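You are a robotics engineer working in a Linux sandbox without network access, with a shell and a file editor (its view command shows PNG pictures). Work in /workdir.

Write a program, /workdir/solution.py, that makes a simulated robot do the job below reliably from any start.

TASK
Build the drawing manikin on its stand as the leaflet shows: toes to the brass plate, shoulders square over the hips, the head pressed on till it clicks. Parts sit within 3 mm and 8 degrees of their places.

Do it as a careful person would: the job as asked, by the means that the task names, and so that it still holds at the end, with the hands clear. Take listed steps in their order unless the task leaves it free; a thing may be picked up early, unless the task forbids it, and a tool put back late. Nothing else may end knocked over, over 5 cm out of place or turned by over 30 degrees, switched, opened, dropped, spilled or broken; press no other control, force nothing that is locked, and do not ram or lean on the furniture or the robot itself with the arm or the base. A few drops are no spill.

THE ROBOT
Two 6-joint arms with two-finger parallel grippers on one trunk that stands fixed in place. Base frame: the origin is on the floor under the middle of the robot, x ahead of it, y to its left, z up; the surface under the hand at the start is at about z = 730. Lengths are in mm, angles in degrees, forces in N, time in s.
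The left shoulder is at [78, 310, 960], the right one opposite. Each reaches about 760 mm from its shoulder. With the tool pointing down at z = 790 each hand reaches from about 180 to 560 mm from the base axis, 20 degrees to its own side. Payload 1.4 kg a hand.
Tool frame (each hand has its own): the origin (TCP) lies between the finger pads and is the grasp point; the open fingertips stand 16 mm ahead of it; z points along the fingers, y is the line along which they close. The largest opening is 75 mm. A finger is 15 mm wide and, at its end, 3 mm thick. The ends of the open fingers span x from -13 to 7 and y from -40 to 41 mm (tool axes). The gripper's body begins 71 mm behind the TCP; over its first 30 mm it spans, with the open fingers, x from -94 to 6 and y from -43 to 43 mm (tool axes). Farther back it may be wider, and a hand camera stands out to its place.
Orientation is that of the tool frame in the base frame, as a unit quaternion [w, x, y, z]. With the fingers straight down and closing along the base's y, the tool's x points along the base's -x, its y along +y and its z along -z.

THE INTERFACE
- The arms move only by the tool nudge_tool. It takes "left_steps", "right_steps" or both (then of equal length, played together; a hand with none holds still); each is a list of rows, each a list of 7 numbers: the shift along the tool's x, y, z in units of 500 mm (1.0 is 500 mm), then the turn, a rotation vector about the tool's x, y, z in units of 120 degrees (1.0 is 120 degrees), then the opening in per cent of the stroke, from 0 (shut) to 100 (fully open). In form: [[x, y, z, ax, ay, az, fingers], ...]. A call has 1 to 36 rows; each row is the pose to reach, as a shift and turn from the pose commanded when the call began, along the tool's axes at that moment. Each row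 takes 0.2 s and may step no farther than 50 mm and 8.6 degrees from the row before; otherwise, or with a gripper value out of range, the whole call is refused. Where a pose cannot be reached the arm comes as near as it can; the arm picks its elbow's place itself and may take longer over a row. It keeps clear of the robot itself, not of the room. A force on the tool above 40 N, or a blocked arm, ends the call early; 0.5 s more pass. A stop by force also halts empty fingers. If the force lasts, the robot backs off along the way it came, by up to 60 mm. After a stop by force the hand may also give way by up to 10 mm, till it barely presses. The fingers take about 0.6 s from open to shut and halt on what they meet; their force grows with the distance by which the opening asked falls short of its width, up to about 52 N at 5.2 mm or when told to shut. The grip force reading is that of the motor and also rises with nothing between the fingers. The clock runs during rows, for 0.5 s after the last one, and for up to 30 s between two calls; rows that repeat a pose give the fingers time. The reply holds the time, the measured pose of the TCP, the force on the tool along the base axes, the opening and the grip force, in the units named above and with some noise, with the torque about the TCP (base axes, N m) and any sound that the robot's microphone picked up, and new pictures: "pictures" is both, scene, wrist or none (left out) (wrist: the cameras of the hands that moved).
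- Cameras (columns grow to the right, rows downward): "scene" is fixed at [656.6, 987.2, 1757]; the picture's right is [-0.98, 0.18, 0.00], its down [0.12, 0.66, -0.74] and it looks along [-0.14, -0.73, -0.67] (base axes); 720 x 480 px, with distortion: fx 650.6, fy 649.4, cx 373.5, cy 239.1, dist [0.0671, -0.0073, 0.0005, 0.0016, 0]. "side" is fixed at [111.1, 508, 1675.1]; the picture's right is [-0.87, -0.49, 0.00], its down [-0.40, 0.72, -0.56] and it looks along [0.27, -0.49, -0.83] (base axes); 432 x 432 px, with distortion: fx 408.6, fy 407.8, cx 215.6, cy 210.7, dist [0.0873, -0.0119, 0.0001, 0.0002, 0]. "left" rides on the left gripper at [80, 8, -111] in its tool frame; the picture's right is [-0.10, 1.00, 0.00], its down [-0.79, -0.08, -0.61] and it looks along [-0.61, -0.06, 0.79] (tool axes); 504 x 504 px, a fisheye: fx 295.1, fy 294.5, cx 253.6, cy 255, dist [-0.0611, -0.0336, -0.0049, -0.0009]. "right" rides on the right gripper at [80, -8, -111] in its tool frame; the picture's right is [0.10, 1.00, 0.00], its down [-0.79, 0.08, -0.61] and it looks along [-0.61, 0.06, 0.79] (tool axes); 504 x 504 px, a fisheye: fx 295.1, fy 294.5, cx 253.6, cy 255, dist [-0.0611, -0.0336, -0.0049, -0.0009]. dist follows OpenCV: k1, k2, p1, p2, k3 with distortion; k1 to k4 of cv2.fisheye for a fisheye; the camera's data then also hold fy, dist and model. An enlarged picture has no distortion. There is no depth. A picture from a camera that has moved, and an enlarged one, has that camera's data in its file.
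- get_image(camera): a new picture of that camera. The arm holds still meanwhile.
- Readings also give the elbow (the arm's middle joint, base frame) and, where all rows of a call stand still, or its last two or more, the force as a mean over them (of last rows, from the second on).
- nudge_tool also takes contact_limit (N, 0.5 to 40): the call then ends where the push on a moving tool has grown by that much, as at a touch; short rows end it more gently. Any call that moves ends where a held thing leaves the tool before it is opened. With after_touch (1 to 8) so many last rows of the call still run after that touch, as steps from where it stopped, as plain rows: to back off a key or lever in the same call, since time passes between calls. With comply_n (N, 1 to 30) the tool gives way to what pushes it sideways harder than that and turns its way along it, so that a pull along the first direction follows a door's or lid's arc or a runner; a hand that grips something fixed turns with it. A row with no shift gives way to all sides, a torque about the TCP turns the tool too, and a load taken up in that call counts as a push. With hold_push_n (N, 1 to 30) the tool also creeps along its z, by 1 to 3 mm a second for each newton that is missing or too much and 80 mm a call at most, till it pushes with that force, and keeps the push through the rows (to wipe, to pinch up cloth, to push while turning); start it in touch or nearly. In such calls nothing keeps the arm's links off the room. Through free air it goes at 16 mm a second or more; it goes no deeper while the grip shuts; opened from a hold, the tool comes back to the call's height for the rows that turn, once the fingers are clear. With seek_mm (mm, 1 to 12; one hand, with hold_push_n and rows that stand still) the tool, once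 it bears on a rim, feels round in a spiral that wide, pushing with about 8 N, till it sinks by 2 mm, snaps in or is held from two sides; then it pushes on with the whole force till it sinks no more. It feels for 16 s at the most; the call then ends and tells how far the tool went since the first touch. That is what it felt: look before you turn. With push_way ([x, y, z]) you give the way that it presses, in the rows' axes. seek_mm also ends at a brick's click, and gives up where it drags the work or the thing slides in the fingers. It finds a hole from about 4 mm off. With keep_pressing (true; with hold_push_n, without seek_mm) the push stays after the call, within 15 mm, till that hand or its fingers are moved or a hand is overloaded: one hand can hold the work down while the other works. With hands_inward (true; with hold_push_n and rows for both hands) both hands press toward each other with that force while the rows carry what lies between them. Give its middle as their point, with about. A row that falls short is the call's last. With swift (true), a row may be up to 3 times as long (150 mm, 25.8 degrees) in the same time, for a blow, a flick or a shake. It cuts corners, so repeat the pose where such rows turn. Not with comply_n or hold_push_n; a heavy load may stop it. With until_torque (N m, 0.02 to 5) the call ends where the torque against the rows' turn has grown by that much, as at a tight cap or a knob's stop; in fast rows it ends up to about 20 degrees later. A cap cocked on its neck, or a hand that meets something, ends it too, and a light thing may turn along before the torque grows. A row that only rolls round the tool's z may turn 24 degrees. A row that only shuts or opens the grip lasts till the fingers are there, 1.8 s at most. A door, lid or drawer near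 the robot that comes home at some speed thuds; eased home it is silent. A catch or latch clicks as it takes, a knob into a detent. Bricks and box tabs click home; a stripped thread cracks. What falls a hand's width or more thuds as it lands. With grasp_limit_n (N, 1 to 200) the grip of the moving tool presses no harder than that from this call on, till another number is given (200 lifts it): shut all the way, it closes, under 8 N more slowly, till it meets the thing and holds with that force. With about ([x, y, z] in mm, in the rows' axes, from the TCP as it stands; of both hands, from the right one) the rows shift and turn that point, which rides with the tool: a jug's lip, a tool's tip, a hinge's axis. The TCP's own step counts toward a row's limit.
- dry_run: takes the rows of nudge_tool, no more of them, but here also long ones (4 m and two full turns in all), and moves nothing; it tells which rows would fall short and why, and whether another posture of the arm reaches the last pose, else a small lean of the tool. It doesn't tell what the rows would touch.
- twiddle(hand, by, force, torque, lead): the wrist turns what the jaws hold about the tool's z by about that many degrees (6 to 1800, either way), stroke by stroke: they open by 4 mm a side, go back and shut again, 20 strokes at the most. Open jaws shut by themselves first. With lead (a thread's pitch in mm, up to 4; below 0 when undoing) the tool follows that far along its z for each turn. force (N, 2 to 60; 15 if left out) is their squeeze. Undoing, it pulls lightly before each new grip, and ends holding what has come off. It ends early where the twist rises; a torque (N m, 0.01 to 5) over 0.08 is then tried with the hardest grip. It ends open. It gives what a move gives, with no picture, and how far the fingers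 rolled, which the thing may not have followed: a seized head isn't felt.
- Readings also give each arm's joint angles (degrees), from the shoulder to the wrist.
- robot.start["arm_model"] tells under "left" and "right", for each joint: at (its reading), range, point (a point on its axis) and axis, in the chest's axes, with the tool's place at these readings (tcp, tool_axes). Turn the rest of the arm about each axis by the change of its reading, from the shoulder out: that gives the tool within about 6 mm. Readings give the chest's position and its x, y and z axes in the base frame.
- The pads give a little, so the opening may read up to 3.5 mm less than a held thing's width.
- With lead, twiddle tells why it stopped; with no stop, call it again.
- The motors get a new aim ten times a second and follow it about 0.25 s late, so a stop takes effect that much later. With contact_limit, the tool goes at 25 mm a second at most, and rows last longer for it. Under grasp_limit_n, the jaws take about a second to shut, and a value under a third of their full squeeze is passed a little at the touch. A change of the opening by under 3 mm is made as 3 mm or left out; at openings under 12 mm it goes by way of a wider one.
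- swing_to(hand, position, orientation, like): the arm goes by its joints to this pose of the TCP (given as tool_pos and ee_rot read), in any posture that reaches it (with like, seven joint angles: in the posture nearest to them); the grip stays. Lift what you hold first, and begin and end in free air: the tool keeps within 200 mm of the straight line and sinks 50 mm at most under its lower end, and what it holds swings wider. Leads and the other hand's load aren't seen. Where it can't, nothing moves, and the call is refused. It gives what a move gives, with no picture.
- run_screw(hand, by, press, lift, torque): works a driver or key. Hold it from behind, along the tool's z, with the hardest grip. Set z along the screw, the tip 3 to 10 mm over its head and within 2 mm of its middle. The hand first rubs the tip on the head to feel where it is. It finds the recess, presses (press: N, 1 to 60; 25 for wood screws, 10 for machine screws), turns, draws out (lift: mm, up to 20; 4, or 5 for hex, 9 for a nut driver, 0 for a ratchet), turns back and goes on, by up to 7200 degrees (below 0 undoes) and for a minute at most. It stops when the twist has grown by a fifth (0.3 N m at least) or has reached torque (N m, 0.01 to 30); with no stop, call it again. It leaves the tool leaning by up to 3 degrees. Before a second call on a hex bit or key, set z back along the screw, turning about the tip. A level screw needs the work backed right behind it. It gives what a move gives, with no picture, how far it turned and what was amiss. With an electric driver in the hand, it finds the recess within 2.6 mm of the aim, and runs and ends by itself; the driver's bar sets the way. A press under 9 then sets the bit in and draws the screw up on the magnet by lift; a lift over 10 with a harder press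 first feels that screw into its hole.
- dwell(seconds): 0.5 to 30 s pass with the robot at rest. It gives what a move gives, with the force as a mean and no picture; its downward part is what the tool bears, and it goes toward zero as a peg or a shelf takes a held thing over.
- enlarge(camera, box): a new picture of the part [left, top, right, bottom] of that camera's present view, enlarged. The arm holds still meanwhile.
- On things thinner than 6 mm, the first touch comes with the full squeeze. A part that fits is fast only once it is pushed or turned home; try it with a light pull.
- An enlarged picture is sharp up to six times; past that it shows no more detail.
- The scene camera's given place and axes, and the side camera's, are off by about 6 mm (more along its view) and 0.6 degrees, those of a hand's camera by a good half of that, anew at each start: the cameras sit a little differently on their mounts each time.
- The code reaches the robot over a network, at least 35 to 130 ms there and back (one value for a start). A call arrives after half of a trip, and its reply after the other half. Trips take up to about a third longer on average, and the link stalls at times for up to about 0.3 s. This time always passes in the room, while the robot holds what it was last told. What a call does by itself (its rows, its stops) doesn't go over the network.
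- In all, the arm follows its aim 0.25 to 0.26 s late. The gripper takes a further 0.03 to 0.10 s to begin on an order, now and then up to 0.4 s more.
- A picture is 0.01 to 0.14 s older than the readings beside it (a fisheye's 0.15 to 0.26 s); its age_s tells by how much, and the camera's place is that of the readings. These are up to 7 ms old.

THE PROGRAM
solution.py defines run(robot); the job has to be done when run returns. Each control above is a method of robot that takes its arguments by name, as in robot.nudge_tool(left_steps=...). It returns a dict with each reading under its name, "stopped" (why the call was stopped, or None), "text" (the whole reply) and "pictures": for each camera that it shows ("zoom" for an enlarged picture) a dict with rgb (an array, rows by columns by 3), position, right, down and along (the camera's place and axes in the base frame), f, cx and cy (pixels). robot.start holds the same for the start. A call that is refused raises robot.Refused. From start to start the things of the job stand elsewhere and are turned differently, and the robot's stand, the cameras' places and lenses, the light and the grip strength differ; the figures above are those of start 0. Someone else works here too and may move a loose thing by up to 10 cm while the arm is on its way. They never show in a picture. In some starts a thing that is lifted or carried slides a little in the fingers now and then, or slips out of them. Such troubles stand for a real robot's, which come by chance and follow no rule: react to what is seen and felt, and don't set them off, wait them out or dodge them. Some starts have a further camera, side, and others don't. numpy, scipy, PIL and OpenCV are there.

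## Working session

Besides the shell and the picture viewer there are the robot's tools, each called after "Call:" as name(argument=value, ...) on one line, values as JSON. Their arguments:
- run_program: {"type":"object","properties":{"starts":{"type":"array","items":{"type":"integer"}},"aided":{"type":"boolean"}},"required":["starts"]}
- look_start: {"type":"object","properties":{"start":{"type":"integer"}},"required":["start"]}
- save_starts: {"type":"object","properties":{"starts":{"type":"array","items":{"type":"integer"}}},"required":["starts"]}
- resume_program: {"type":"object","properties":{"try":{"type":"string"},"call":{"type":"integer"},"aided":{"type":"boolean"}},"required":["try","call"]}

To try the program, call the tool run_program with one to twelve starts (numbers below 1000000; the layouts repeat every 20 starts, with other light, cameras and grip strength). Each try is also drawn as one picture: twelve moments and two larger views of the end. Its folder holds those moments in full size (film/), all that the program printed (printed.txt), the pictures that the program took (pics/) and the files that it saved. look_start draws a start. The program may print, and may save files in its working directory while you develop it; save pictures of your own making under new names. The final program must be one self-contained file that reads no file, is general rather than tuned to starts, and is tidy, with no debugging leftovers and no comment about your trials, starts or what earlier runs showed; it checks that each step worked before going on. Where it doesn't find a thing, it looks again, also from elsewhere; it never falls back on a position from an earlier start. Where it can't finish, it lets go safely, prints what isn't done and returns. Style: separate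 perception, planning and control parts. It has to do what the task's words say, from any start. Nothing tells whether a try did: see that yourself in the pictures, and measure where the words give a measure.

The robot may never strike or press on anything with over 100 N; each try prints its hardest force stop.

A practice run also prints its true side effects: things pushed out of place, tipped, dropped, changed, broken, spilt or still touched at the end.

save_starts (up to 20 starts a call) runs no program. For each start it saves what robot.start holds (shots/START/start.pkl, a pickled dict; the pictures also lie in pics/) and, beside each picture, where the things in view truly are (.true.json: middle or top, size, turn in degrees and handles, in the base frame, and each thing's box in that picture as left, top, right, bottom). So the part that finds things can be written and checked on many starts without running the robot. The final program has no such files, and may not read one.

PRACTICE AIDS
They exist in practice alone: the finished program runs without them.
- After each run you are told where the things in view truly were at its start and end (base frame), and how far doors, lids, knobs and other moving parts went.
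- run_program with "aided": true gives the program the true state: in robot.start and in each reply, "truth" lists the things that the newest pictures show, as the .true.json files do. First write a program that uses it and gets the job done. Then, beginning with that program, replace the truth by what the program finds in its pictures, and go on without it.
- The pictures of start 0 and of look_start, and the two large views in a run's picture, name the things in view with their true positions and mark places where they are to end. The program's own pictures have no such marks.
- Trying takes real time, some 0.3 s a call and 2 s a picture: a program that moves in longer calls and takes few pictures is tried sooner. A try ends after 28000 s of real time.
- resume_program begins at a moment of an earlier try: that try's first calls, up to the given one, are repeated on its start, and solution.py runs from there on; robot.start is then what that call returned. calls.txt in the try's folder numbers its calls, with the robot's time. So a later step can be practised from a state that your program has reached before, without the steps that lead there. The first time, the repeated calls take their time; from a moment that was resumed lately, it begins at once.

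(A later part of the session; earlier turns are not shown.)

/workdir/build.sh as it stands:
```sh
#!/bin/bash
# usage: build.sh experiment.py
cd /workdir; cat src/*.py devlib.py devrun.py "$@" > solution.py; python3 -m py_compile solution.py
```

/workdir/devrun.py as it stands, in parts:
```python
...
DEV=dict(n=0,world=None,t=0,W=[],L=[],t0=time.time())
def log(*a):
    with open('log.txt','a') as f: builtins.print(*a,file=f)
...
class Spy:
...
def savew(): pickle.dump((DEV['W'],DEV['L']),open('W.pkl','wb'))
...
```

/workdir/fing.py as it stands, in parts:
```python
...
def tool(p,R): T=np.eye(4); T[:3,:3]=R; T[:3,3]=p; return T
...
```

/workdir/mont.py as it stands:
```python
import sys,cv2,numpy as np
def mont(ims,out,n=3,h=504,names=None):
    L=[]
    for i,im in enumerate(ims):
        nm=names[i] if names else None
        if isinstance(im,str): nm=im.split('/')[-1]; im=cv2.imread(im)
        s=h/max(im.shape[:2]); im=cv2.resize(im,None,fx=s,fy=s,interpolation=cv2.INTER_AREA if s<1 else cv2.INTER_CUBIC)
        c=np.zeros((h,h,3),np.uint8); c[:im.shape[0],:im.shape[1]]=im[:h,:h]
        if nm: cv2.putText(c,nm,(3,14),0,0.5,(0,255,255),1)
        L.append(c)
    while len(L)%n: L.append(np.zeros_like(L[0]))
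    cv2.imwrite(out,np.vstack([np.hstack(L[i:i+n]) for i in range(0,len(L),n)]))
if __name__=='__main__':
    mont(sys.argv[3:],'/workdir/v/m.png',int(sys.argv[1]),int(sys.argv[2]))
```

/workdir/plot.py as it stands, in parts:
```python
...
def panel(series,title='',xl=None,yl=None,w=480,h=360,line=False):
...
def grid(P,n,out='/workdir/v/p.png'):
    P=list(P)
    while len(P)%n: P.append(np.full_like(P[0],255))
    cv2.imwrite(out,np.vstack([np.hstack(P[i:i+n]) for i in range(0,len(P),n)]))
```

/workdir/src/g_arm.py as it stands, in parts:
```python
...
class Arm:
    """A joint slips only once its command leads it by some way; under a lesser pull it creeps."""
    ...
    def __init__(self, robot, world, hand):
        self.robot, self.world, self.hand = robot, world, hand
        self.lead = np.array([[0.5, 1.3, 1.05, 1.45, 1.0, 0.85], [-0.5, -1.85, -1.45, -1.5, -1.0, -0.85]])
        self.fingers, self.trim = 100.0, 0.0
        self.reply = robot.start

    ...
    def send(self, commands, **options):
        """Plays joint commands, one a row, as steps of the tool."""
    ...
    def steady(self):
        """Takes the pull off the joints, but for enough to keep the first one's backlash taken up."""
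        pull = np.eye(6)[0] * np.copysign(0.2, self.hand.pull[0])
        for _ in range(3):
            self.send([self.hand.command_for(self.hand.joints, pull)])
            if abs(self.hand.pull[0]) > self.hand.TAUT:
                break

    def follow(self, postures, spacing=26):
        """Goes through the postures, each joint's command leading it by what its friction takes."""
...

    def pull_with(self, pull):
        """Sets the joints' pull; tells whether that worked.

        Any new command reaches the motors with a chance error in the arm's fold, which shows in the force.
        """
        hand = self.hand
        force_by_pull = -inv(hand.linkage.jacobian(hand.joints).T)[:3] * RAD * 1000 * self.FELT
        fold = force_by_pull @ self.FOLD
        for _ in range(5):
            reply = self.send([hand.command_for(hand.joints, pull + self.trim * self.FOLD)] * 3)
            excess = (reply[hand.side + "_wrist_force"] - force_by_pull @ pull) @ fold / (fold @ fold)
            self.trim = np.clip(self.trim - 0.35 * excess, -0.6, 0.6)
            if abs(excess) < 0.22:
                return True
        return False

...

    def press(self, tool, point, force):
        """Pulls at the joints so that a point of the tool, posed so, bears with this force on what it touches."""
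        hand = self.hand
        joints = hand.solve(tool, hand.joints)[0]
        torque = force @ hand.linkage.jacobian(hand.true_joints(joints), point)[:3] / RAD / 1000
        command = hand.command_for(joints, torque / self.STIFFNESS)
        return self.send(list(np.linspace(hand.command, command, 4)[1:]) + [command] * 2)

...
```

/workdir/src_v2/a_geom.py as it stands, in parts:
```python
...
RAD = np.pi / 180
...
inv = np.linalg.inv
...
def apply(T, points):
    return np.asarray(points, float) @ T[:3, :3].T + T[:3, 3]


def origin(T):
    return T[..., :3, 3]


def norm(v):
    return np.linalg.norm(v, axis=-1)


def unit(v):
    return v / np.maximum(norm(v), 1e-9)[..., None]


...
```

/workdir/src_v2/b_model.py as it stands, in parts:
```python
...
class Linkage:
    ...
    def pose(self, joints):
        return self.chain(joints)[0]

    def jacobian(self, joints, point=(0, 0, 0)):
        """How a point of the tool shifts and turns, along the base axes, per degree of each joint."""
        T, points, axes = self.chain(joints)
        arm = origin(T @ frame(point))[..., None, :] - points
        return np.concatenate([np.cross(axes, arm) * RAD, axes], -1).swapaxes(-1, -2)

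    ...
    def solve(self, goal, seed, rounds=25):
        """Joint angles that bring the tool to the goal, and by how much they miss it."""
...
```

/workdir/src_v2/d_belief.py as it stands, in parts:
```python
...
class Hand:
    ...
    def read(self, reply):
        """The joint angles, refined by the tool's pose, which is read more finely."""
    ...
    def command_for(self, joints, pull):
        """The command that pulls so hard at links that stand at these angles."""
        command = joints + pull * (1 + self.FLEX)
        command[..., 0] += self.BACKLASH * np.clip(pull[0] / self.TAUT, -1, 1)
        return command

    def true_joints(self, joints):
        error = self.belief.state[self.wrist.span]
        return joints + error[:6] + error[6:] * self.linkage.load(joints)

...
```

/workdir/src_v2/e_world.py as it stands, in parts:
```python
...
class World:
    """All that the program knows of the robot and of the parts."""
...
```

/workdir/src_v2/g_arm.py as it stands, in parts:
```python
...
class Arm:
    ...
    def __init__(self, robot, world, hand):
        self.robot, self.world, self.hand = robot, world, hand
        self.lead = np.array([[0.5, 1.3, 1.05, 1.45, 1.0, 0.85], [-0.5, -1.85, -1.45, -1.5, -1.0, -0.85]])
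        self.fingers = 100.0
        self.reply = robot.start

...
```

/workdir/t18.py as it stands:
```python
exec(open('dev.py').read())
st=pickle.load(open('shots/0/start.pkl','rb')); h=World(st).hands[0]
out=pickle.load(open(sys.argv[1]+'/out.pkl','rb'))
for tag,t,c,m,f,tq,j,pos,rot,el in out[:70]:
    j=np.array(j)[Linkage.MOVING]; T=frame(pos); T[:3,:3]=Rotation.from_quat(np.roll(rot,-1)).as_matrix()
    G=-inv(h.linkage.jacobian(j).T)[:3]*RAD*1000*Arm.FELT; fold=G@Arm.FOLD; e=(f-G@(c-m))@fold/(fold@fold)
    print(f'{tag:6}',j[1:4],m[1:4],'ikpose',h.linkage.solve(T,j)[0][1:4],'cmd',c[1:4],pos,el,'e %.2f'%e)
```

```bash
cd /workdir && python3 t18.py runs/024_start0 | head -50
```

```text
land   [28.2 48.  50.2] [28.18 48.01 50.21] ikpose [28.09 48.2  50.06] cmd [28. 48. 50.] [510.0, 9.6, 1131.3] [181.9, 220.9, 1193.1] e 0.43
steady [28.2 48.  50.2] [28.22 47.98 50.17] ikpose [28.32 47.76 50.34] cmd [28.19 48.01 50.22] [509.2, 7.8, 1131.3] [180.9, 221.0, 1193.0] e 0.37
hold1  [28.2 48.  50.2] [28.22 47.99 50.18] ikpose [28.3  47.83 50.3 ] cmd [28.19 48.01 50.22] [509.3, 8.0, 1131.2] [180.9, 221.0, 1193.0] e 0.28
hold1  [28.2 48.  50.2] [28.22 47.99 50.18] ikpose [28.3  47.83 50.3 ] cmd [28.19 48.01 50.22] [509.3, 8.0, 1131.2] [180.9, 221.0, 1193.0] e 0.25
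hold1  [28.2 48.  50.2] [28.23 47.99 50.18] ikpose [28.28 47.89 50.26] cmd [28.19 48.01 50.22] [509.3, 8.0, 1131.1] [180.9, 221.0, 1193.0] e 0.20
dwell  [28.2 48.  50.2] [28.22 48.   50.19] ikpose [28.25 47.93 50.25] cmd [28.19 48.01 50.22] [509.2, 8.0, 1131.1] [180.9, 221.0, 1193.0] e 0.26
dwell  [28.2 48.1 50.2] [28.2  48.06 50.16] ikpose [28.23 47.99 50.21] cmd [28.19 48.01 50.22] [509.2, 8.0, 1131.0] [180.9, 221.0, 1193.0] e 0.26
dwell  [28.2 48.1 50.2] [28.19 48.06 50.16] ikpose [28.21 48.02 50.2 ] cmd [28.19 48.01 50.22] [509.2, 8.1, 1131.0] [180.9, 221.0, 1193.0] e 0.33
new    [28.2 48.2 50.1] [28.15 48.17 50.1 ] ikpose [28.19 48.09 50.16] cmd [28.14 47.92 50.12] [508.9, 7.7, 1130.8] [180.9, 221.0, 1193.0] e -0.25
hold1  [28.2 48.1 50.2] [28.2  48.08 50.18] ikpose [28.19 48.09 50.16] cmd [28.14 47.92 50.12] [508.9, 7.7, 1130.8] [180.9, 221.0, 1193.0] e -0.32
hold3  [28.2 48.1 50.2] [28.2  48.07 50.16] ikpose [28.24 47.99 50.21] cmd [28.14 47.92 50.12] [509.0, 7.7, 1130.9] [180.9, 221.0, 1193.0] e -0.30
new    [28.2 48.  50.2] [28.22 48.   50.19] ikpose [28.26 47.91 50.25] cmd [28.24 48.02 50.3 ] [509.3, 8.1, 1131.1] [180.9, 221.0, 1193.0] e 0.17
hold1  [28.2 48.  50.2] [28.22 48.   50.19] ikpose [28.26 47.91 50.25] cmd [28.24 48.02 50.3 ] [509.3, 8.1, 1131.1] [180.9, 221.0, 1193.0] e 0.42
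hold3  [28.2 48.1 50.2] [28.2  48.05 50.16] ikpose [28.29 47.87 50.29] cmd [28.24 48.02 50.3 ] [509.3, 8.1, 1131.0] [180.9, 221.0, 1193.0] e 0.45
new    [28.2 48.1 50.2] [28.2  48.07 50.17] ikpose [28.23 48.01 50.21] cmd [28.1  48.06 50.15] [509.3, 8.2, 1130.8] [180.9, 221.0, 1193.0] e -0.29
hold1  [28.2 48.1 50.2] [28.2  48.07 50.17] ikpose [28.25 47.96 50.25] cmd [28.1  48.06 50.15] [509.3, 8.2, 1130.9] [180.9, 221.0, 1193.0] e -0.35
hold3  [28.2 48.1 50.2] [28.2  48.07 50.17] ikpose [28.25 47.96 50.25] cmd [28.1  48.06 50.15] [509.3, 8.2, 1130.9] [180.9, 221.0, 1193.0] e -0.26
new    [28.2 48.2 50.1] [28.15 48.19 50.12] ikpose [28.14 48.2  50.11] cmd [28.18 47.92 50.14] [509.3, 8.5, 1130.6] [180.9, 221.0, 1193.0] e -0.33
hold1  [28.2 48.2 50.1] [28.16 48.18 50.1 ] ikpose [28.15 48.2  50.09] cmd [28.18 47.92 50.14] [509.4, 8.5, 1130.7] [180.9, 221.0, 1193.0] e -0.38
hold3  [28.2 48.1 50.1] [28.18 48.12 50.14] ikpose [28.16 48.14 50.12] cmd [28.18 47.92 50.14] [509.4, 8.5, 1130.8] [180.9, 221.0, 1193.0] e -0.47
new    [28.2 48.  50.2] [28.19 47.97 50.19] ikpose [28.32 47.69 50.42] cmd [28.17 48.11 50.31] [509.4, 8.4, 1131.6] [180.9, 221.0, 1193.0] e 0.30
hold1  [28.2 48.  50.2] [28.19 47.98 50.19] ikpose [28.31 47.74 50.38] cmd [28.17 48.11 50.31] [509.4, 8.4, 1131.5] [180.9, 221.0, 1193.0] e 0.32
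hold3  [28.2 48.  50.2] [28.2  47.98 50.2 ] ikpose [28.29 47.8  50.35] cmd [28.17 48.11 50.31] [509.4, 8.4, 1131.4] [180.9, 221.0, 1193.0] e 0.27
new    [28.2 48.1 50.2] [28.19 48.06 50.17] ikpose [28.24 47.97 50.24] cmd [28.17 47.94 50.26] [509.0, 7.8, 1131.0] [180.9, 221.0, 1193.0] e -0.06
hold1  [28.2 48.1 50.2] [28.18 48.06 50.16] ikpose [28.25 47.91 50.28] cmd [28.17 47.94 50.26] [509.0, 7.8, 1131.1] [180.9, 221.0, 1193.0] e -0.07
hold3  [28.2 48.1 50.2] [28.18 48.06 50.16] ikpose [28.25 47.91 50.28] cmd [28.17 47.94 50.26] [509.0, 7.8, 1131.1] [180.9, 221.0, 1193.0] e -0.00
new    [28.2 48.  50.2] [28.22 48.   50.19] ikpose [28.26 47.91 50.25] cmd [28.27 48.1  50.19] [509.3, 8.1, 1131.1] [180.9, 221.0, 1193.0] e 0.21
hold1  [28.2 48.  50.2] [28.22 48.   50.19] ikpose [28.26 47.91 50.25] cmd [28.27 48.1  50.19] [509.3, 8.1, 1131.1] [180.9, 221.0, 1193.0] e 0.23
hold3  [28.2 48.1 50.2] [28.2  48.06 50.15] ikpose [28.24 47.97 50.22] cmd [28.27 48.1  50.19] [509.3, 8.1, 1131.0] [180.9, 221.0, 1193.0] e 0.29
new    [28.2 48.  50.2] [28.21 48.01 50.21] ikpose [28.22 47.98 50.23] cmd [28.16 47.99 50.3 ] [509.1, 8.0, 1131.1] [180.9, 221.0, 1193.0] e 0.28
hold1  [28.2 48.  50.2] [28.21 48.   50.21] ikpose [28.27 47.88 50.31] cmd [28.16 47.99 50.3 ] [509.1, 8.0, 1131.1] [180.9, 221.0, 1193.0] e 0.36
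hold3  [28.2 48.  50.2] [28.21 48.01 50.21] ikpose [28.25 47.94 50.27] cmd [28.16 47.99 50.3 ] [509.1, 8.0, 1131.0] [180.9, 221.0, 1193.0] e 0.37
land   [27.  49.7 49.4] [26.99 49.71 49.43] ikpose [27.06 49.57 49.55] cmd [28. 48. 50.] [506.7, 10.0, 1132.6] [176.9, 224.1, 1194.9] e 1.38
steady [27.  50.1 49.5] [27.  50.1 49.5] ikpose [27.01 50.07 49.52] cmd [26.94 49.76 49.41] [506.3, 10.5, 1129.7] [176.9, 224.1, 1194.9] e 0.94
hold1  [27.  50.1 49.5] [27.  50.1 49.5] ikpose [27.   50.12 49.49] cmd [26.94 49.76 49.41] [506.3, 10.5, 1129.6] [176.9, 224.1, 1194.9] e 0.91
hold1  [27.  50.1 49.5] [27.   50.1  49.52] ikpose [27.13 49.85 49.73] cmd [26.94 49.76 49.41] [506.3, 10.6, 1129.6] [176.9, 224.1, 1194.9] e 0.87
hold1  [27.  50.1 49.5] [27.01 50.11 49.52] ikpose [27.11 49.9  49.7 ] cmd [26.94 49.76 49.41] [506.3, 10.6, 1129.5] [176.9, 224.1, 1194.9] e 0.94
dwell  [27.  50.1 49.5] [27.   50.12 49.54] ikpose [27.07 49.99 49.65] cmd [26.94 49.76 49.41] [506.2, 10.6, 1129.4] [176.9, 224.1, 1194.9] e 0.82
dwell  [27.  50.2 49.5] [26.98 50.18 49.5 ] ikpose [27.05 50.04 49.61] cmd [26.94 49.76 49.41] [506.2, 10.6, 1129.3] [176.9, 224.1, 1194.9] e 0.88
dwell  [27.  50.2 49.5] [26.99 50.19 49.5 ] ikpose [27.03 50.09 49.58] cmd [26.94 49.76 49.41] [506.2, 10.6, 1129.2] [176.9, 224.1, 1194.9] e 1.02
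new    [27.  50.2 49.5] [27.   50.18 49.48] ikpose [27.07 50.04 49.6 ] cmd [27.   49.81 49.36] [506.2, 10.4, 1129.2] [176.9, 224.1, 1194.9] e 0.92
hold1  [27.  50.2 49.5] [27.   50.19 49.49] ikpose [27.04 50.12 49.55] cmd [27.   49.81 49.36] [506.4, 10.8, 1129.1] [176.9, 224.1, 1194.9] e 0.80
hold3  [27.  50.3 49.5] [26.97 50.25 49.46] ikpose [27.02 50.14 49.54] cmd [27.   49.81 49.36] [506.4, 10.9, 1129.1] [176.9, 224.1, 1194.9] e 0.86
new    [27.  50.3 49.5] [26.98 50.26 49.46] ikpose [27.01 50.19 49.51] cmd [26.87 49.75 49.47] [505.9, 10.1, 1128.9] [176.9, 224.1, 1194.9] e 0.34
hold1  [27.  50.3 49.5] [26.97 50.25 49.46] ikpose [27.03 50.14 49.55] cmd [26.87 49.75 49.47] [505.9, 10.1, 1129.0] [176.9, 224.1, 1194.9] e 0.14
hold3  [27.  50.3 49.5] [26.97 50.25 49.46] ikpose [27.03 50.14 49.55] cmd [26.87 49.75 49.47] [505.9, 10.1, 1129.0] [176.9, 224.1, 1194.9] e 0.17
new    [27.  50.3 49.5] [26.97 50.24 49.46] ikpose [27.05 50.09 49.58] cmd [26.88 49.68 49.43] [505.9, 10.1, 1129.1] [176.9, 224.1, 1194.9] e 0.25
hold1  [27.  50.3 49.5] [26.97 50.24 49.46] ikpose [27.05 50.09 49.58] cmd [26.88 49.68 49.43] [505.9, 10.1, 1129.1] [176.9, 224.1, 1194.9] e 0.24
hold3  [27.  50.3 49.5] [26.96 50.24 49.46] ikpose [27.06 50.04 49.62] cmd [26.88 49.68 49.43] [505.9, 10.1, 1129.2] [176.9, 224.1, 1194.9] e 0.19
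new    [27.  50.3 49.5] [26.97 50.23 49.45] ikpose [27.1  49.96 49.67] cmd [27.02 49.73 49.34] [506.1, 10.3, 1129.2] [176.9, 224.1, 1194.9] e 0.44Exception ignored on flushing sys.stdout:
BrokenPipeError: [Errno 32] Broken pipe
```

```bash
cd /workdir && cat > t19.py <<'EOF'
exec(open('dev.py').read())
from plot import *
rows=[]
for d in sorted(glob.glob('runs/020_start*')):
    st=pickle.load(open(f"shots/{d.split('start')[1]}/start.pkl",'rb')); H={h.side:h for h in World(st).hands}
    W,L=pickle.load(open(d+'/W.pkl','rb'))
    def E(r):
        t,s,j,p,f,tq,w=r
        G=-inv(H[s].linkage.jacobian(j).T)[:3]*RAD*1000*Arm.FELT; fold=G@Arm.FOLD
        return (f-G@p)@fold/(fold@fold)
    for a,b in zip(W,W[1:]):
        t,s,j,p,f,tq,w=b
        if a[1]==s and 6<t-a[0]<7.3 and np.abs(p).max()<2.5 and np.abs(j-a[2]).max()<2.5 and np.abs(a[3]).max()<2.5:
            rows.append((j,p,a[3],j-a[2],E(b),E(a),H[s].linkage.load(j),s=='left',t-a[0]))
q,p,p0,dq,e,e0,load,left,dt=map(np.array,zip(*rows)); print(len(q))
pickle.dump((q,p,p0,dq,e,e0,load,left,dt),open('creepdata.pkl','wb'))
P=[]
for lo,hi in((30,56),(56,70),(70,90),(90,140)):
    m=(q[:,2]>lo)&(q[:,2]<=hi)
    A=np.c_[e0[m],p[m]+dq[m],(p+dq-p0)[m],np.ones(m.sum())]; c=np.linalg.lstsq(A,e[m],rcond=None)[0]
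    print(lo,hi,m.sum(),'load',load[m,1:4].mean(0),'e %.2f sd %.2f ar %.2f'%(e[m].mean(),e[m].std(),np.corrcoef(e[m],e0[m])[0,1]),c,'res %.2f'%(e[m]-A@c).std())
    start=p[m,2]+dq[m,2]+e[m]
    P.append(panel([(start,dq[m,2])],f'J3 {lo}-{hi} step vs real start pull',xl=(-2,2),yl=(-.8,1.2),w=460,h=280))
    P.append(panel([(e0[m],e[m])],'e vs previous',xl=(-1.5,1.5),yl=(-1.5,1.5),w=460,h=280))
    P.append(panel([(p[m,2]+dq[m,2],e[m])],'e vs believed pull',xl=(-1.5,1.5),yl=(-1.5,1.5),w=460,h=280))
grid(P,3)
EOF
OMP_NUM_THREADS=1 python3 t19.py
```

```text
5417
30 56 418 load [7.91 4.9  0.98] e 0.11 sd 0.47 ar 0.48 [ 0.26  0.22 -1.2   5.   -5.01  3.73  0.23 -0.06  0.43  0.79  0.19  0.83  0.28  1.68] res 0.35
56 70 1495 load [7.21 4.95 0.99] e -0.04 sd 0.49 ar 0.65 [ 0.5   0.13  0.01 -0.13 -0.15  5.32  1.39  0.06  0.28  0.08  0.49 -0.06  0.04 -0.03] res 0.34
70 90 1695 load [7.32 5.06 0.97] e 0.03 sd 0.43 ar 0.66 [ 0.41  0.07 -0.04  0.08 -0.66  3.96  1.32  0.19  0.21  0.27  0.25  0.22 -0.14  0.01] res 0.29
90 140 1440 load [7.1  4.25 1.02] e 0.17 sd 0.25 ar 0.50 [ 0.4   0.03  0.04 -0.15 -0.15  0.09 -0.32  0.05  0.12  0.26 -0.13  0.19 -0.1   0.01] res 0.21
```

View /workdir/v/p.png

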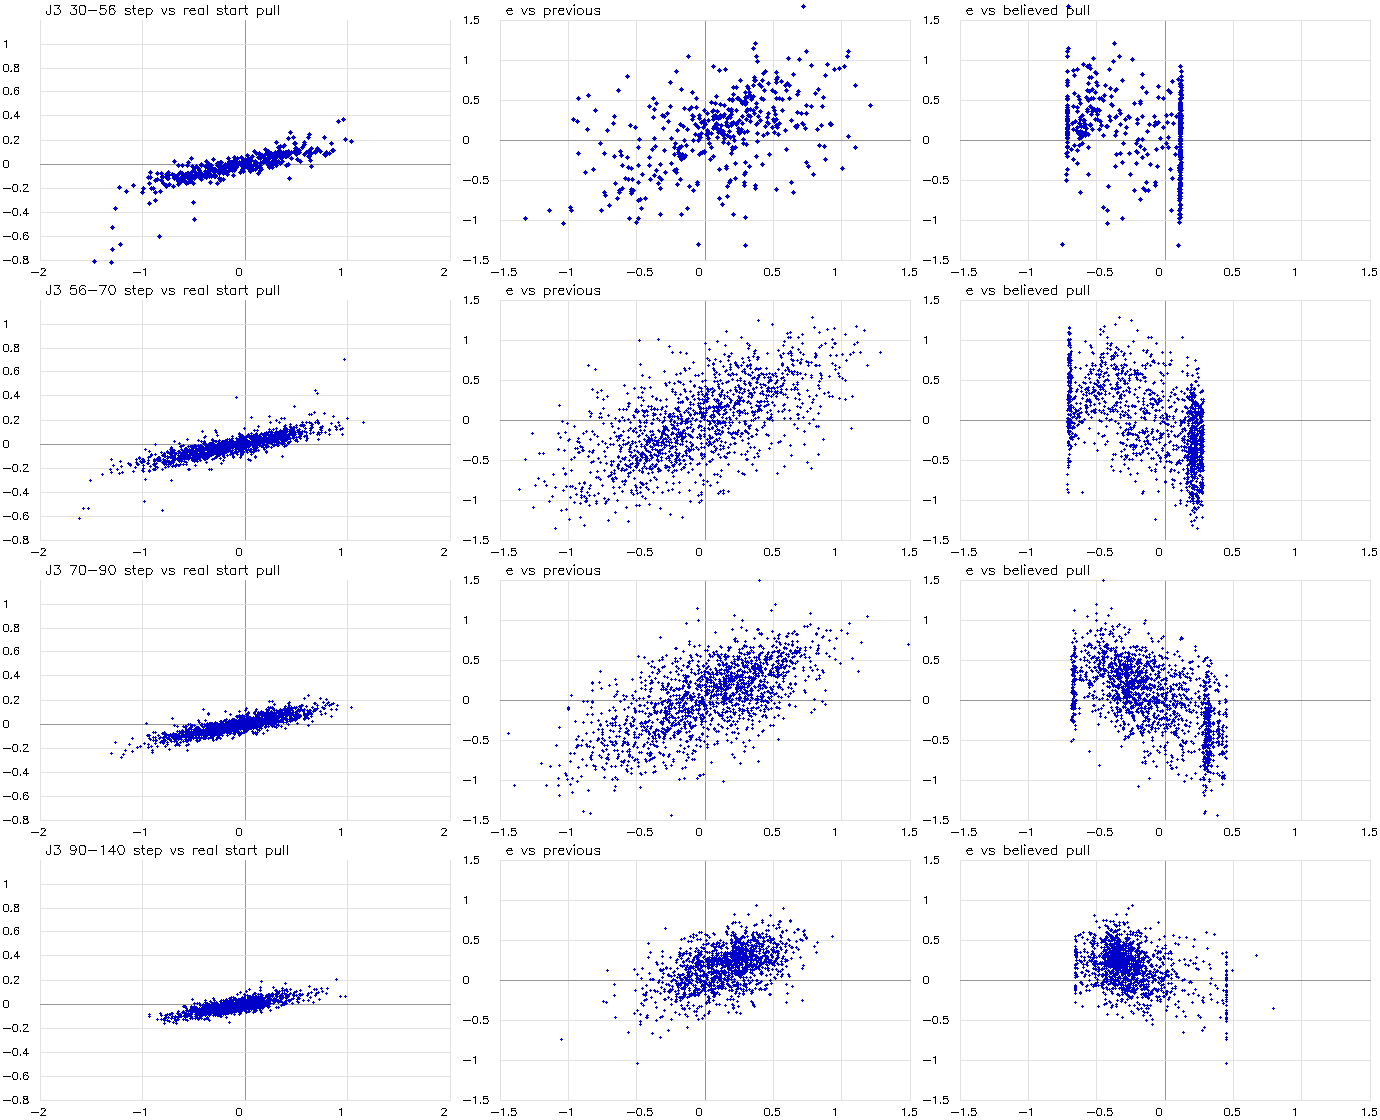

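```bash
cd /workdir && cat > t20.py <<'EOF'
exec(open('dev.py').read())
from plot import *
st=pickle.load(open('shots/0/start.pkl','rb')); h=World(st).hands[0]
P=[]
for run,tags in (('021',['rand']),('022',['swing']),('024',['new']),('021',['sing','j2','j3','j4']),('022',['j6','j1'])):
    out=pickle.load(open(f'runs/{run}_start0/out.pkl','rb'))
    tag=np.array([o[0] for o in out]); t,c,m,f=(np.array([o[i] for o in out]) for i in range(1,5))
    G=-inv(h.linkage.jacobian(m).swapaxes(1,2))[:,:3]*RAD*1000*Arm.FELT; fold=G@Arm.FOLD
    e=((f-np.einsum('nij,nj->ni',G,c-m))*fold).sum(1)/(fold*fold).sum(1)
    k=np.flatnonzero(np.isin(tag,tags)); k=k[k>0]
    for name,F in (('dc',c[k]-c[k-1]),('pull',c[k]-m[k]),('dm',m[k]-m[k-1]),('both',np.c_[c[k]-c[k-1],c[k]-m[k]])):
        A=np.c_[e[k-1],F,np.ones(len(k))]; x=np.linalg.lstsq(A,e[k],rcond=None)[0]
        print(run,tags,len(k),name,x,'sd %.2f -> %.2f'%(e[k].std(),np.sqrt(((e[k]-A@x)**2).sum()/(len(k)-A.shape[1]))))
    P.append(panel([(e[k]-e[k-1],(m[k]-m[k-1])[:,j]) for j in (1,2,3)],'dm vs de '+tags[0],w=460,h=300,yl=(-.25,.25)))
grid(P,3)
EOF
OMP_NUM_THREADS=1 python3 t20.py
```

```text
021 ['rand'] 60 dc [ 0.3   0.03  0.09 -0.01  0.14 -0.02  0.16 -0.04] sd 0.38 -> 0.38
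021 ['rand'] 60 pull [ 0.24  0.3   0.2  -0.29 -0.03 -0.1   0.13 -0.02] sd 0.38 -> 0.37
021 ['rand'] 60 dm [ 0.34  0.26 -3.51 -0.55 -2.06 -0.65 -0.65 -0.03] sd 0.38 -> 0.37
021 ['rand'] 60 both [ 0.17  0.07 -0.12  0.37  0.32 -0.03  0.06  0.44  0.35 -0.76 -0.35  0.09  0.05  0.02] sd 0.38 -> 0.38
022 ['swing'] 24 dc [-0.14 -0.25  0.2   0.35 -0.16 -0.59  0.57 -0.06] sd 0.34 -> 0.34
022 ['swing'] 24 pull [-0.35  0.26  0.55  0.54 -0.51 -1.15  0.56 -0.05] sd 0.34 -> 0.33
022 ['swing'] 24 dm [-0.14 -0.79  0.43 -0.87 -2.21 -0.73 10.35 -0.02] sd 0.34 -> 0.28
022 ['swing'] 24 both [-0.21 -0.26  0.09  0.04 -0.13 -0.4   0.36  0.27  0.45  0.54 -0.2  -0.36  0.33 -0.07] sd 0.34 -> 0.41
024 ['new'] 32 dc [ 0.73 -0.21  1.61  1.34  1.56  0.32  0.23  0.01] sd 0.32 -> 0.14
024 ['new'] 32 pull [ 0.55 -0.81  2.56  0.25 -0.58 -1.23 -0.38  0.12] sd 0.32 -> 0.26
024 ['new'] 32 dm [ 0.73 -1.32 -5.25 -6.97 -5.6   0.19 -0.06  0.04] sd 0.32 -> 0.19
024 ['new'] 32 both [ 0.69 -0.39  1.05  1.54  1.61  1.54  0.1   0.63  0.64 -0.05 -0.13 -2.35  0.05  0.07] sd 0.32 -> 0.13
021 ['sing', 'j2', 'j3', 'j4'] 204 dc [ 0.69 -0.    2.06  0.39  0.65  0.    0.   -0.  ] sd 0.35 -> 0.24
021 ['sing', 'j2', 'j3', 'j4'] 204 pull [ 0.63 -0.74  0.28  0.11  0.07 -0.34  1.03 -0.07] sd 0.35 -> 0.24
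021 ['sing', 'j2', 'j3', 'j4'] 204 dm [ 0.82  0.7  -7.24 -3.16  0.02 -0.06 -2.02 -0.  ] sd 0.35 -> 0.23
021 ['sing', 'j2', 'j3', 'j4'] 204 both [ 0.6   0.    1.85 -0.02  0.76 -0.    0.   -0.92  0.28  0.12  0.1   0.16  0.58 -0.05] sd 0.35 -> 0.24
022 ['j6', 'j1'] 103 dc [ 0.77  0.6   0.    0.    0.    0.    0.57 -0.  ] sd 0.35 -> 0.23
022 ['j6', 'j1'] 103 pull [ 0.47  0.46 -1.37 -0.43 -2.56 -0.35  0.4   0.09] sd 0.35 -> 0.20
022 ['j6', 'j1'] 103 dm [ 0.86  0.74 -4.71 -3.06  0.84 -0.98  1.88  0.  ] sd 0.35 -> 0.21
022 ['j6', 'j1'] 103 both [ 0.46  0.75 -0.    0.    0.   -0.   -1.22  0.39 -0.44  0.13 -2.34 -0.21  0.45  0.12] sd 0.35 -> 0.21
```

View /workdir/v/p.png

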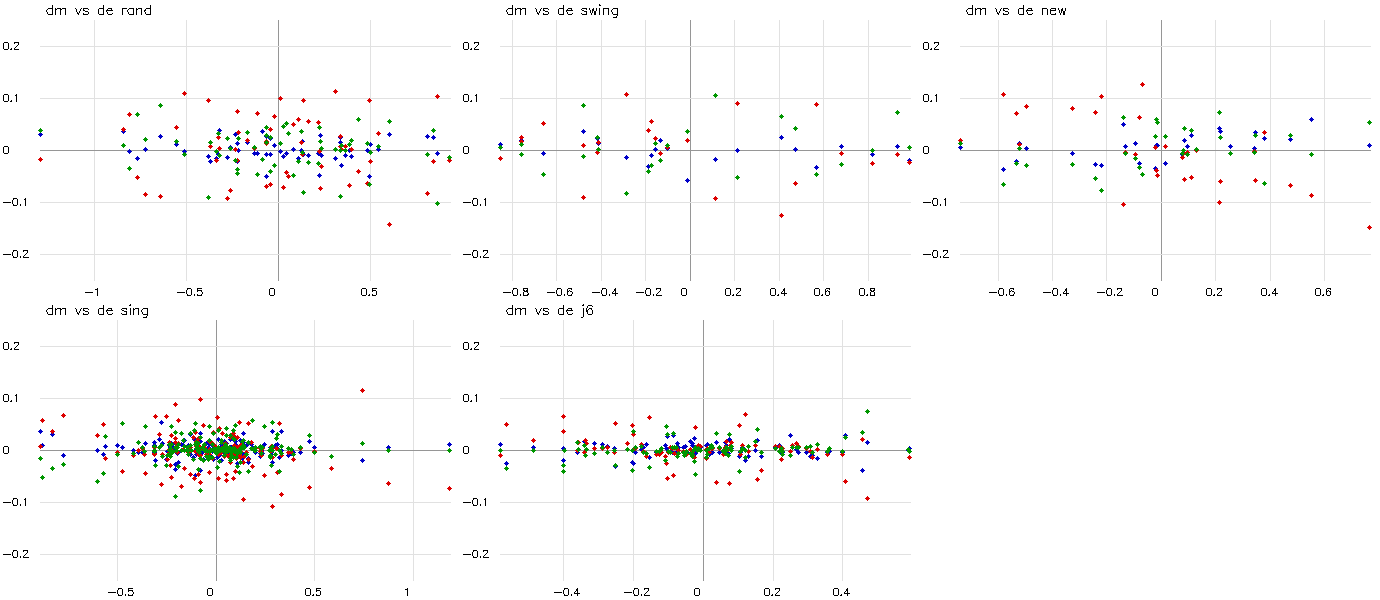

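```bash
cd /workdir && cat > t21.py <<'EOF'
exec(open('dev.py').read())
from plot import *
st=pickle.load(open('shots/0/start.pkl','rb')); h=World(st).hands[0]
P=[]
def quant(R):
    r=Rotation.from_matrix(R); o={}
    o['quat2']=Rotation.from_quat(np.round(r.as_quat(),2))
    for seq in ('xyz','zyx','ZYZ','yxz','xzy'):
        o[seq+'1']=Rotation.from_euler(seq,np.round(r.as_euler(seq,degrees=True)),degrees=True)
    o['rv1']=Rotation.from_rotvec(np.round(r.as_rotvec(degrees=True)),degrees=True)
    o['rv.01']=Rotation.from_rotvec(np.round(r.as_rotvec(),2))
    o['mat2']=Rotation.from_matrix(np.round(R,2))
    return o
for run in ('021','022','024'):
    out=pickle.load(open(f'runs/{run}_start0/out.pkl','rb'))
    tag=np.array([o[0] for o in out]); t,c,m,f=(np.array([o[i] for o in out]) for i in range(1,5))
    G=-inv(h.linkage.jacobian(m).swapaxes(1,2))[:,:3]*RAD*1000*Arm.FELT; fold=G@Arm.FOLD
    e=((f-np.einsum('nij,nj->ni',G,c-m))*fold).sum(1)/(fold*fold).sum(1)
    T=h.linkage.pose(c)
    for name,r in quant(T[:,:3,:3]).items():
        U=T.copy(); U[:,:3,:3]=r.as_matrix(); d=h.linkage.solve(U,c)[0]-c
        print(run,name,'%.2f'%np.corrcoef(d[:,2],e)[0,1],'sd %.2f'%d[:,2].std(),end=' | ')
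    print()
    P.append(panel([(c[tag==k][:,1:4].sum(1),e[tag==k]) for k in dict.fromkeys(tag)],'e vs pitch '+' '.join(dict.fromkeys(tag)),w=1300,h=330))
grid(P,1)
EOF
OMP_NUM_THREADS=1 python3 t21.py
```

```text
021 quat2 -0.17 sd 0.67 | 021 xyz1 -0.04 sd 0.41 | 021 zyx1 0.23 sd 0.63 | 021 ZYZ1 0.28 sd 0.58 | 021 yxz1 0.01 sd 0.58 | 021 xzy1 -0.46 sd 0.67 | 021 rv1 0.22 sd 0.65 | 021 rv.01 -0.12 sd 0.32 | 021 mat2 -0.34 sd 0.24 | 
022 quat2 -0.02 sd 0.43 | 022 xyz1 0.07 sd 0.28 | 022 zyx1 0.08 sd 0.48 | 022 ZYZ1 -0.15 sd 0.34 | 022 yxz1 0.31 sd 0.43 | 022 xzy1 -0.19 sd 0.80 | 022 rv1 -0.08 sd 0.70 | 022 rv.01 -0.15 sd 0.18 | 022 mat2 -0.08 sd 0.22 | 
024 quat2 -0.21 sd 1.42 | 024 xyz1 -0.10 sd 0.78 | 024 zyx1 0.02 sd 1.04 | 024 ZYZ1 -0.10 sd 0.78 | 024 yxz1 -0.10 sd 0.78 | 024 xzy1 0.11 sd 0.94 | 024 rv1 0.05 sd 0.64 | 024 rv.01 -0.15 sd 0.50 | 024 mat2 -0.04 sd 0.42 | 
```

View /workdir/v/p.png

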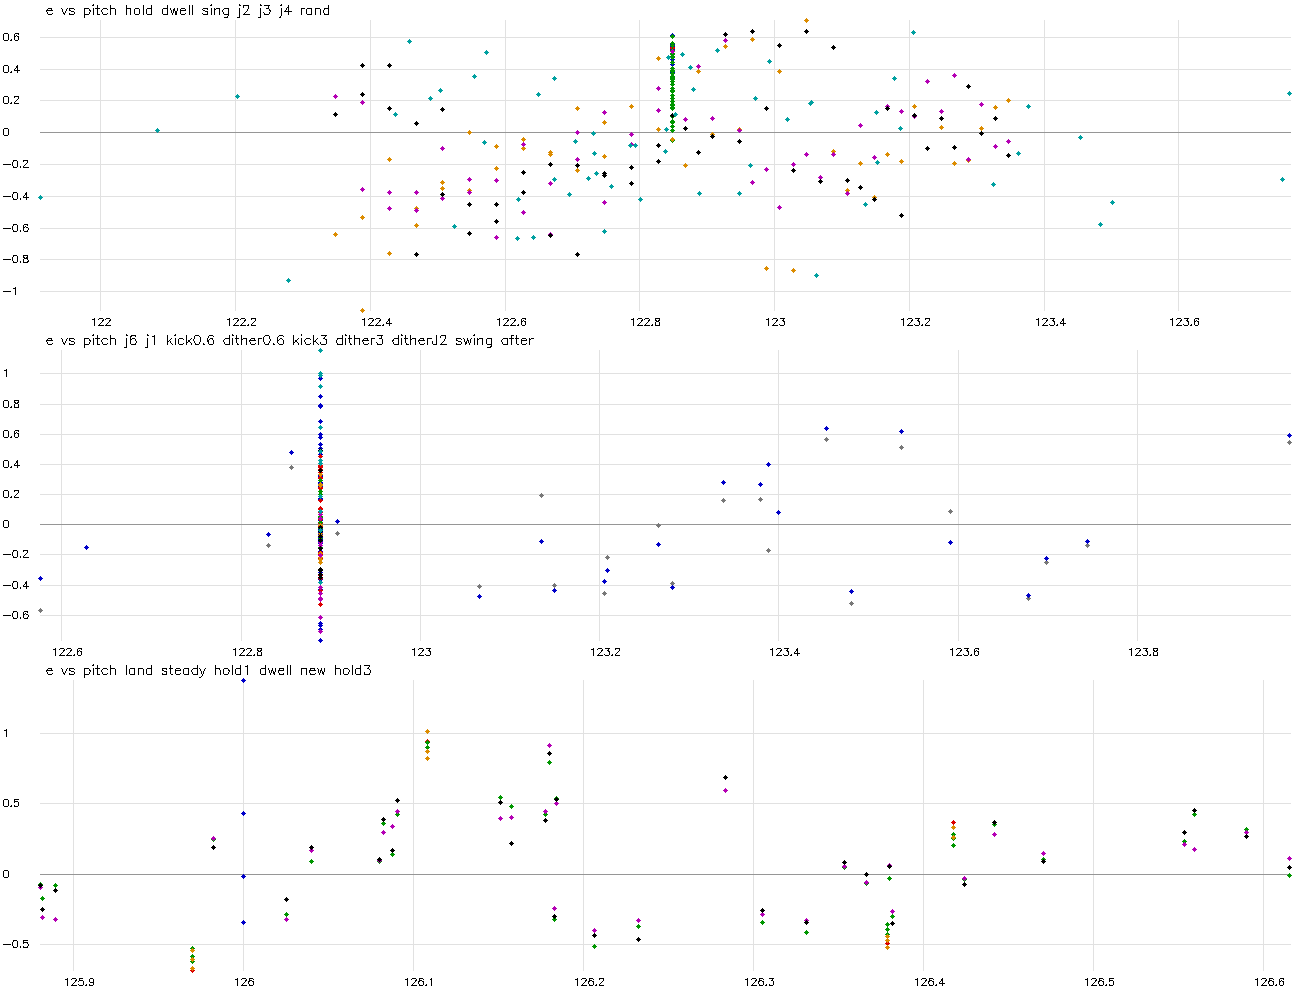

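```bash
cd /workdir && python3 - <<'EOF'
p='src/g_arm.py'; s=open(p).read()
a=s.index("    def pull_with"); b=s.index("    def press(")
s=s[:a]+'''    def fold_error(self):
        """By how much the motors' aims miss the command in the fold of the arm, as the force reading shows."""
        hand = self.hand
        force_by_pull = -inv(hand.linkage.jacobian(hand.joints).T)[:3] * RAD * 1000 * self.FELT
        fold = force_by_pull @ self.FOLD
        return (self.reply[hand.side + "_wrist_force"] - force_by_pull @ hand.pull) @ fold / (fold @ fold)

    def lean(self, pull):
        """Puts a pull on the first three joints, turning the command as little as the wrist's joints allow."""
        hand = self.hand
        command = hand.command_for(hand.joints, np.r_[pull, 0, 0, 0] - self.GAIN * self.fold_error() * self.FOLD)
        if self.HOLD:
            turns = hand.linkage.jacobian(hand.joints)[3:]
            wrist = np.linalg.solve(turns[:, 3:], turns @ (hand.command - command))
            command[3:] += np.clip(wrist, -self.CREEP_PULL[3:], self.CREEP_PULL[3:])
        self.send([command] * 3)

    def creep(self, point, goal, axis=Z, across=0.2, along=0.6):
        """Brings a point of the tool to a goal, slowly: across the axis sooner than along it.

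        It gives up when a joint slips or when the point comes no nearer.
        """
        hand = self.hand
        distances = [np.inf] * 10
        while True:
            at = apply(hand.tool.pose, point)
            height = (goal - at) @ axis
            aside = goal - at - height * axis
            distances.append(2 * norm(aside) + abs(height))
            if (norm(aside) < across and abs(height) < along) or min(distances[-10:]) > min(distances[:-10]) - 0.2:
                break
            way = aside + np.clip(height, -1, 1) * axis
            speeds = hand.linkage.jacobian(hand.true_joints(hand.joints), point)[:3] * self.CREEP_RATE
            velocity = speeds @ (hand.pull + self.fold_error() * self.FOLD)
            if velocity @ unit(way) > max(0.7 * norm(velocity), 0.02):
                self.send([hand.command] * int(np.clip(way @ velocity / (velocity @ velocity) - 0.5, 0.6, 6) / 0.2))
            else:
                pull = np.linalg.solve(speeds[:, :3], way)
                self.lean(pull / max(np.abs(pull / self.CREEP_PULL[:3]).max(), 3.5))
            if norm(apply(hand.tool.pose, point) - at) > 2:
                break
        self.steady()

'''+s[b:]
s=s.replace("self.fingers, self.trim = 100.0, 0.0","self.fingers = 100.0")
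open(p,'w').write(s)
EOF
cat > x10.py <<'EOF'
def run(robot):
    robot=Spy(robot); W=World(robot.start); rng=np.random.default_rng(int(abs(robot.start['left_tool_pos'][0])))
    for h in W.hands[:1]:
      a=Arm(robot,W,h); a.follow([h.home])
      for q0 in ([12,13.5,62,45,78,34],[33,28,48,50,90,0]):
        q0=np.array(q0,float)
        for i in range(6):
          d=rng.normal(0,1.3,3)+[0,0,-2.5]
          for v,(a.HOLD,a.GAIN,lim) in enumerate(((0,.5,.3),(1,.8,.3),(1,.8,.45))):
            a.CREEP_PULL=np.array([0.33, 1.1, lim, 0.8, 0.5, 0.5])
            a.follow([q0+[0,-3,4,0,0,0]]); a.follow([q0+rng.uniform(-1,1,6)]); a.steady()
            g=origin(h.tool.pose)+d; t=DEV['t']; c=DEV['calls']
            a.creep(np.zeros(3),g); log('RES',int(q0[2]),v,*(g-origin(h.tool.pose)).round(2),round(DEV['t']-t),DEV['calls']-c)
    savew()
EOF
./build.sh x10.py
cat > t22.py <<'EOF'
import sys,glob,numpy as np
np.set_printoptions(precision=1,suppress=True,linewidth=220)
R=np.array([l.split()[1:] for f in glob.glob(sys.argv[1]+'*/log.txt') for l in open(f) if l.startswith('RES')],float)
for q in np.unique(R[:,0]):
    for v in np.unique(R[:,1]):
        r=R[(R[:,0]==q)&(R[:,1]==v)]; print(q,v,'t %.0f calls %.0f'%(r[:,5].mean(),r[:,6].mean()),'\n   aside',np.sort(np.hypot(r[:,2],r[:,3])),'\n   height',np.sort(r[:,4]))
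EOF
```

```text
(no output)
```

Call:
run_program(starts=[0,7,11])

```text
start 0: the program ran to its end; ended at 2533 s after 665 calls; force stops 0; side effects: none; picture: runs/025_start0/film.png
truly, at the start (base frame, mm): manikin shin middle [544.0, 136.0, 792.0], turned -90.0 degrees; manikin thigh middle [555.0, 199.0, 788.0], turned -90.0 degrees; manikin upper arm middle [455.0, 136.0, 776.0], turned -90.0 degrees; manikin forearm middle [455.0, 201.0, 770.0], turned -90.0 degrees; manikin hand middle [455.0, 266.0, 764.0], turned -90.0 degrees; manikin shin middle [544.0, -94.0, 792.0], turned -90.0 degrees; manikin thigh middle [555.0, -157.0, 788.0], turned -90.0 degrees; manikin upper arm middle [455.0, -94.0, 776.0], turned -90.0 degrees; manikin forearm middle [455.0, -159.0, 770.0], turned -90.0 degrees; manikin hand middle [455.0, -224.0, 764.0], turned -90.0 degrees; manikin hips middle [555.0, 276.0, 777.0], turned -90.0 degrees; manikin waist middle [373.0, 171.0, 751.0], turned -90.0 degrees; manikin chest middle [555.0, -264.0, 785.0], turned -90.0 degrees; manikin head middle [373.0, -129.0, 764.0], turned 180.0 degrees; rinsing cup middle [375.0, 441.0, 763.0], turned -90.0 degrees; clamp knob middle [365.0, 536.0, 750.0], turned 180.0 degrees
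truly, at the end (base frame, mm): manikin shin middle [544.0, 136.0, 792.0], turned -90.0 degrees; manikin thigh middle [555.0, 199.0, 788.0], turned -90.0 degrees; manikin upper arm middle [455.0, 136.0, 776.0], turned -90.0 degrees; manikin forearm middle [455.0, 201.0, 770.0], turned -90.0 degrees; manikin hand middle [455.0, 266.0, 764.0], turned -90.0 degrees; manikin shin middle [544.0, -94.0, 792.0], turned -90.0 degrees; manikin thigh middle [555.0, -157.0, 788.0], turned -90.0 degrees; manikin upper arm middle [455.0, -94.0, 776.0], turned -90.0 degrees; manikin forearm middle [455.0, -159.0, 770.0], turned -90.0 degrees; manikin hand middle [455.0, -224.0, 764.0], turned -90.0 degrees; manikin hips middle [555.0, 276.0, 777.0], turned -90.0 degrees; manikin waist middle [373.0, 171.0, 751.0], turned -90.0 degrees; manikin chest middle [555.0, -264.0, 785.0], turned -90.0 degrees; manikin head middle [373.0, -129.0, 764.0], turned 180.0 degrees; manikin parts board middle [485.0, -99.0, 741.0], turned -90.0 degrees; manikin stand middle [520.0, 21.0, 760.0], turned -90.0 degrees

start 7: the program ran to its end; ended at 2742 s after 727 calls; force stops 0; side effects: none; picture: runs/025_start7/film.png
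truly, at the start (base frame, mm): manikin shin middle [544.0, 136.0, 792.0], turned -90.0 degrees; manikin thigh middle [555.0, 199.0, 788.0], turned -90.0 degrees; manikin upper arm middle [455.0, 136.0, 776.0], turned -90.0 degrees; manikin forearm middle [455.0, 201.0, 770.0], turned -90.0 degrees; manikin hand middle [455.0, 266.0, 764.0], turned -90.0 degrees; manikin shin middle [544.0, -94.0, 792.0], turned -90.0 degrees; manikin thigh middle [555.0, -157.0, 788.0], turned -90.0 degrees; manikin upper arm middle [455.0, -94.0, 776.0], turned -90.0 degrees; manikin forearm middle [455.0, -159.0, 770.0], turned -90.0 degrees; manikin hand middle [455.0, -224.0, 764.0], turned -90.0 degrees; manikin hips middle [555.0, 276.0, 777.0], turned -90.0 degrees; manikin waist middle [373.0, 171.0, 751.0], turned -90.0 degrees; manikin chest middle [555.0, -264.0, 785.0], turned -90.0 degrees; manikin head middle [373.0, -129.0, 764.0], turned 180.0 degrees; rinsing cup middle [375.0, 441.0, 763.0], turned -90.0 degrees; clamp knob middle [365.0, 536.0, 750.0], turned 180.0 degrees
truly, at the end (base frame, mm): manikin shin middle [544.0, 136.0, 792.0], turned -90.0 degrees; manikin thigh middle [555.0, 199.0, 788.0], turned -90.0 degrees; manikin upper arm middle [455.0, 136.0, 776.0], turned -90.0 degrees; manikin forearm middle [455.0, 201.0, 770.0], turned -90.0 degrees; manikin hand middle [455.0, 266.0, 764.0], turned -90.0 degrees; manikin shin middle [544.0, -94.0, 792.0], turned -90.0 degrees; manikin thigh middle [555.0, -157.0, 788.0], turned -90.0 degrees; manikin upper arm middle [455.0, -94.0, 776.0], turned -90.0 degrees; manikin forearm middle [455.0, -159.0, 770.0], turned -90.0 degrees; manikin hand middle [455.0, -224.0, 764.0], turned -90.0 degrees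; manikin hips middle [555.0, 276.0, 777.0], turned -90.0 degrees; manikin waist middle [373.0, 171.0, 751.0], turned -90.0 degrees; manikin chest middle [555.0, -264.0, 785.0], turned -90.0 degrees; manikin head middle [373.0, -129.0, 764.0], turned 180.0 degrees; manikin parts board middle [485.0, -99.0, 741.0], turned -90.0 degrees; manikin stand middle [520.0, 21.0, 760.0], turned -90.0 degrees

start 11: the program ran to its end; ended at 2657 s after 706 calls; force stops 0; side effects: none; picture: runs/025_start11/film.png
truly, at the start (base frame, mm): manikin shin middle [544.0, 136.0, 792.0], turned -90.0 degrees; manikin thigh middle [555.0, 199.0, 788.0], turned -90.0 degrees; manikin upper arm middle [455.0, 136.0, 776.0], turned -90.0 degrees; manikin forearm middle [455.0, 201.0, 770.0], turned -90.0 degrees; manikin hand middle [455.0, 266.0, 764.0], turned -90.0 degrees; manikin shin middle [544.0, -94.0, 792.0], turned -90.0 degrees; manikin thigh middle [555.0, -157.0, 788.0], turned -90.0 degrees; manikin upper arm middle [455.0, -94.0, 776.0], turned -90.0 degrees; manikin forearm middle [455.0, -159.0, 770.0], turned -90.0 degrees; manikin hand middle [455.0, -224.0, 764.0], turned -90.0 degrees; manikin hips middle [555.0, 276.0, 777.0], turned -90.0 degrees; manikin waist middle [373.0, 171.0, 751.0], turned -90.0 degrees; manikin chest middle [555.0, -264.0, 785.0], turned -90.0 degrees; manikin head middle [373.0, -129.0, 764.0], turned 180.0 degrees; rinsing cup middle [375.0, 441.0, 763.0], turned -90.0 degrees; clamp knob middle [365.0, 536.0, 750.0], turned 180.0 degrees
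truly, at the end (base frame, mm): manikin shin middle [544.0, 136.0, 792.0], turned -90.0 degrees; manikin thigh middle [555.0, 199.0, 788.0], turned -90.0 degrees; manikin upper arm middle [455.0, 136.0, 776.0], turned -90.0 degrees; manikin forearm middle [455.0, 201.0, 770.0], turned -90.0 degrees; manikin hand middle [455.0, 266.0, 764.0], turned -90.0 degrees; manikin shin middle [544.0, -94.0, 792.0], turned -90.0 degrees; manikin thigh middle [555.0, -157.0, 788.0], turned -90.0 degrees; manikin upper arm middle [455.0, -94.0, 776.0], turned -90.0 degrees; manikin forearm middle [455.0, -159.0, 770.0], turned -90.0 degrees; manikin hand middle [455.0, -224.0, 764.0], turned -90.0 degrees; manikin hips middle [555.0, 276.0, 777.0], turned -90.0 degrees; manikin waist middle [373.0, 171.0, 751.0], turned -90.0 degrees; manikin chest middle [555.0, -264.0, 785.0], turned -90.0 degrees; manikin head middle [373.0, -129.0, 764.0], turned 180.0 degrees; manikin parts board middle [485.0, -99.0, 741.0], turned -90.0 degrees; manikin stand middle [520.0, 21.0, 760.0], turned -90.0 degrees
```

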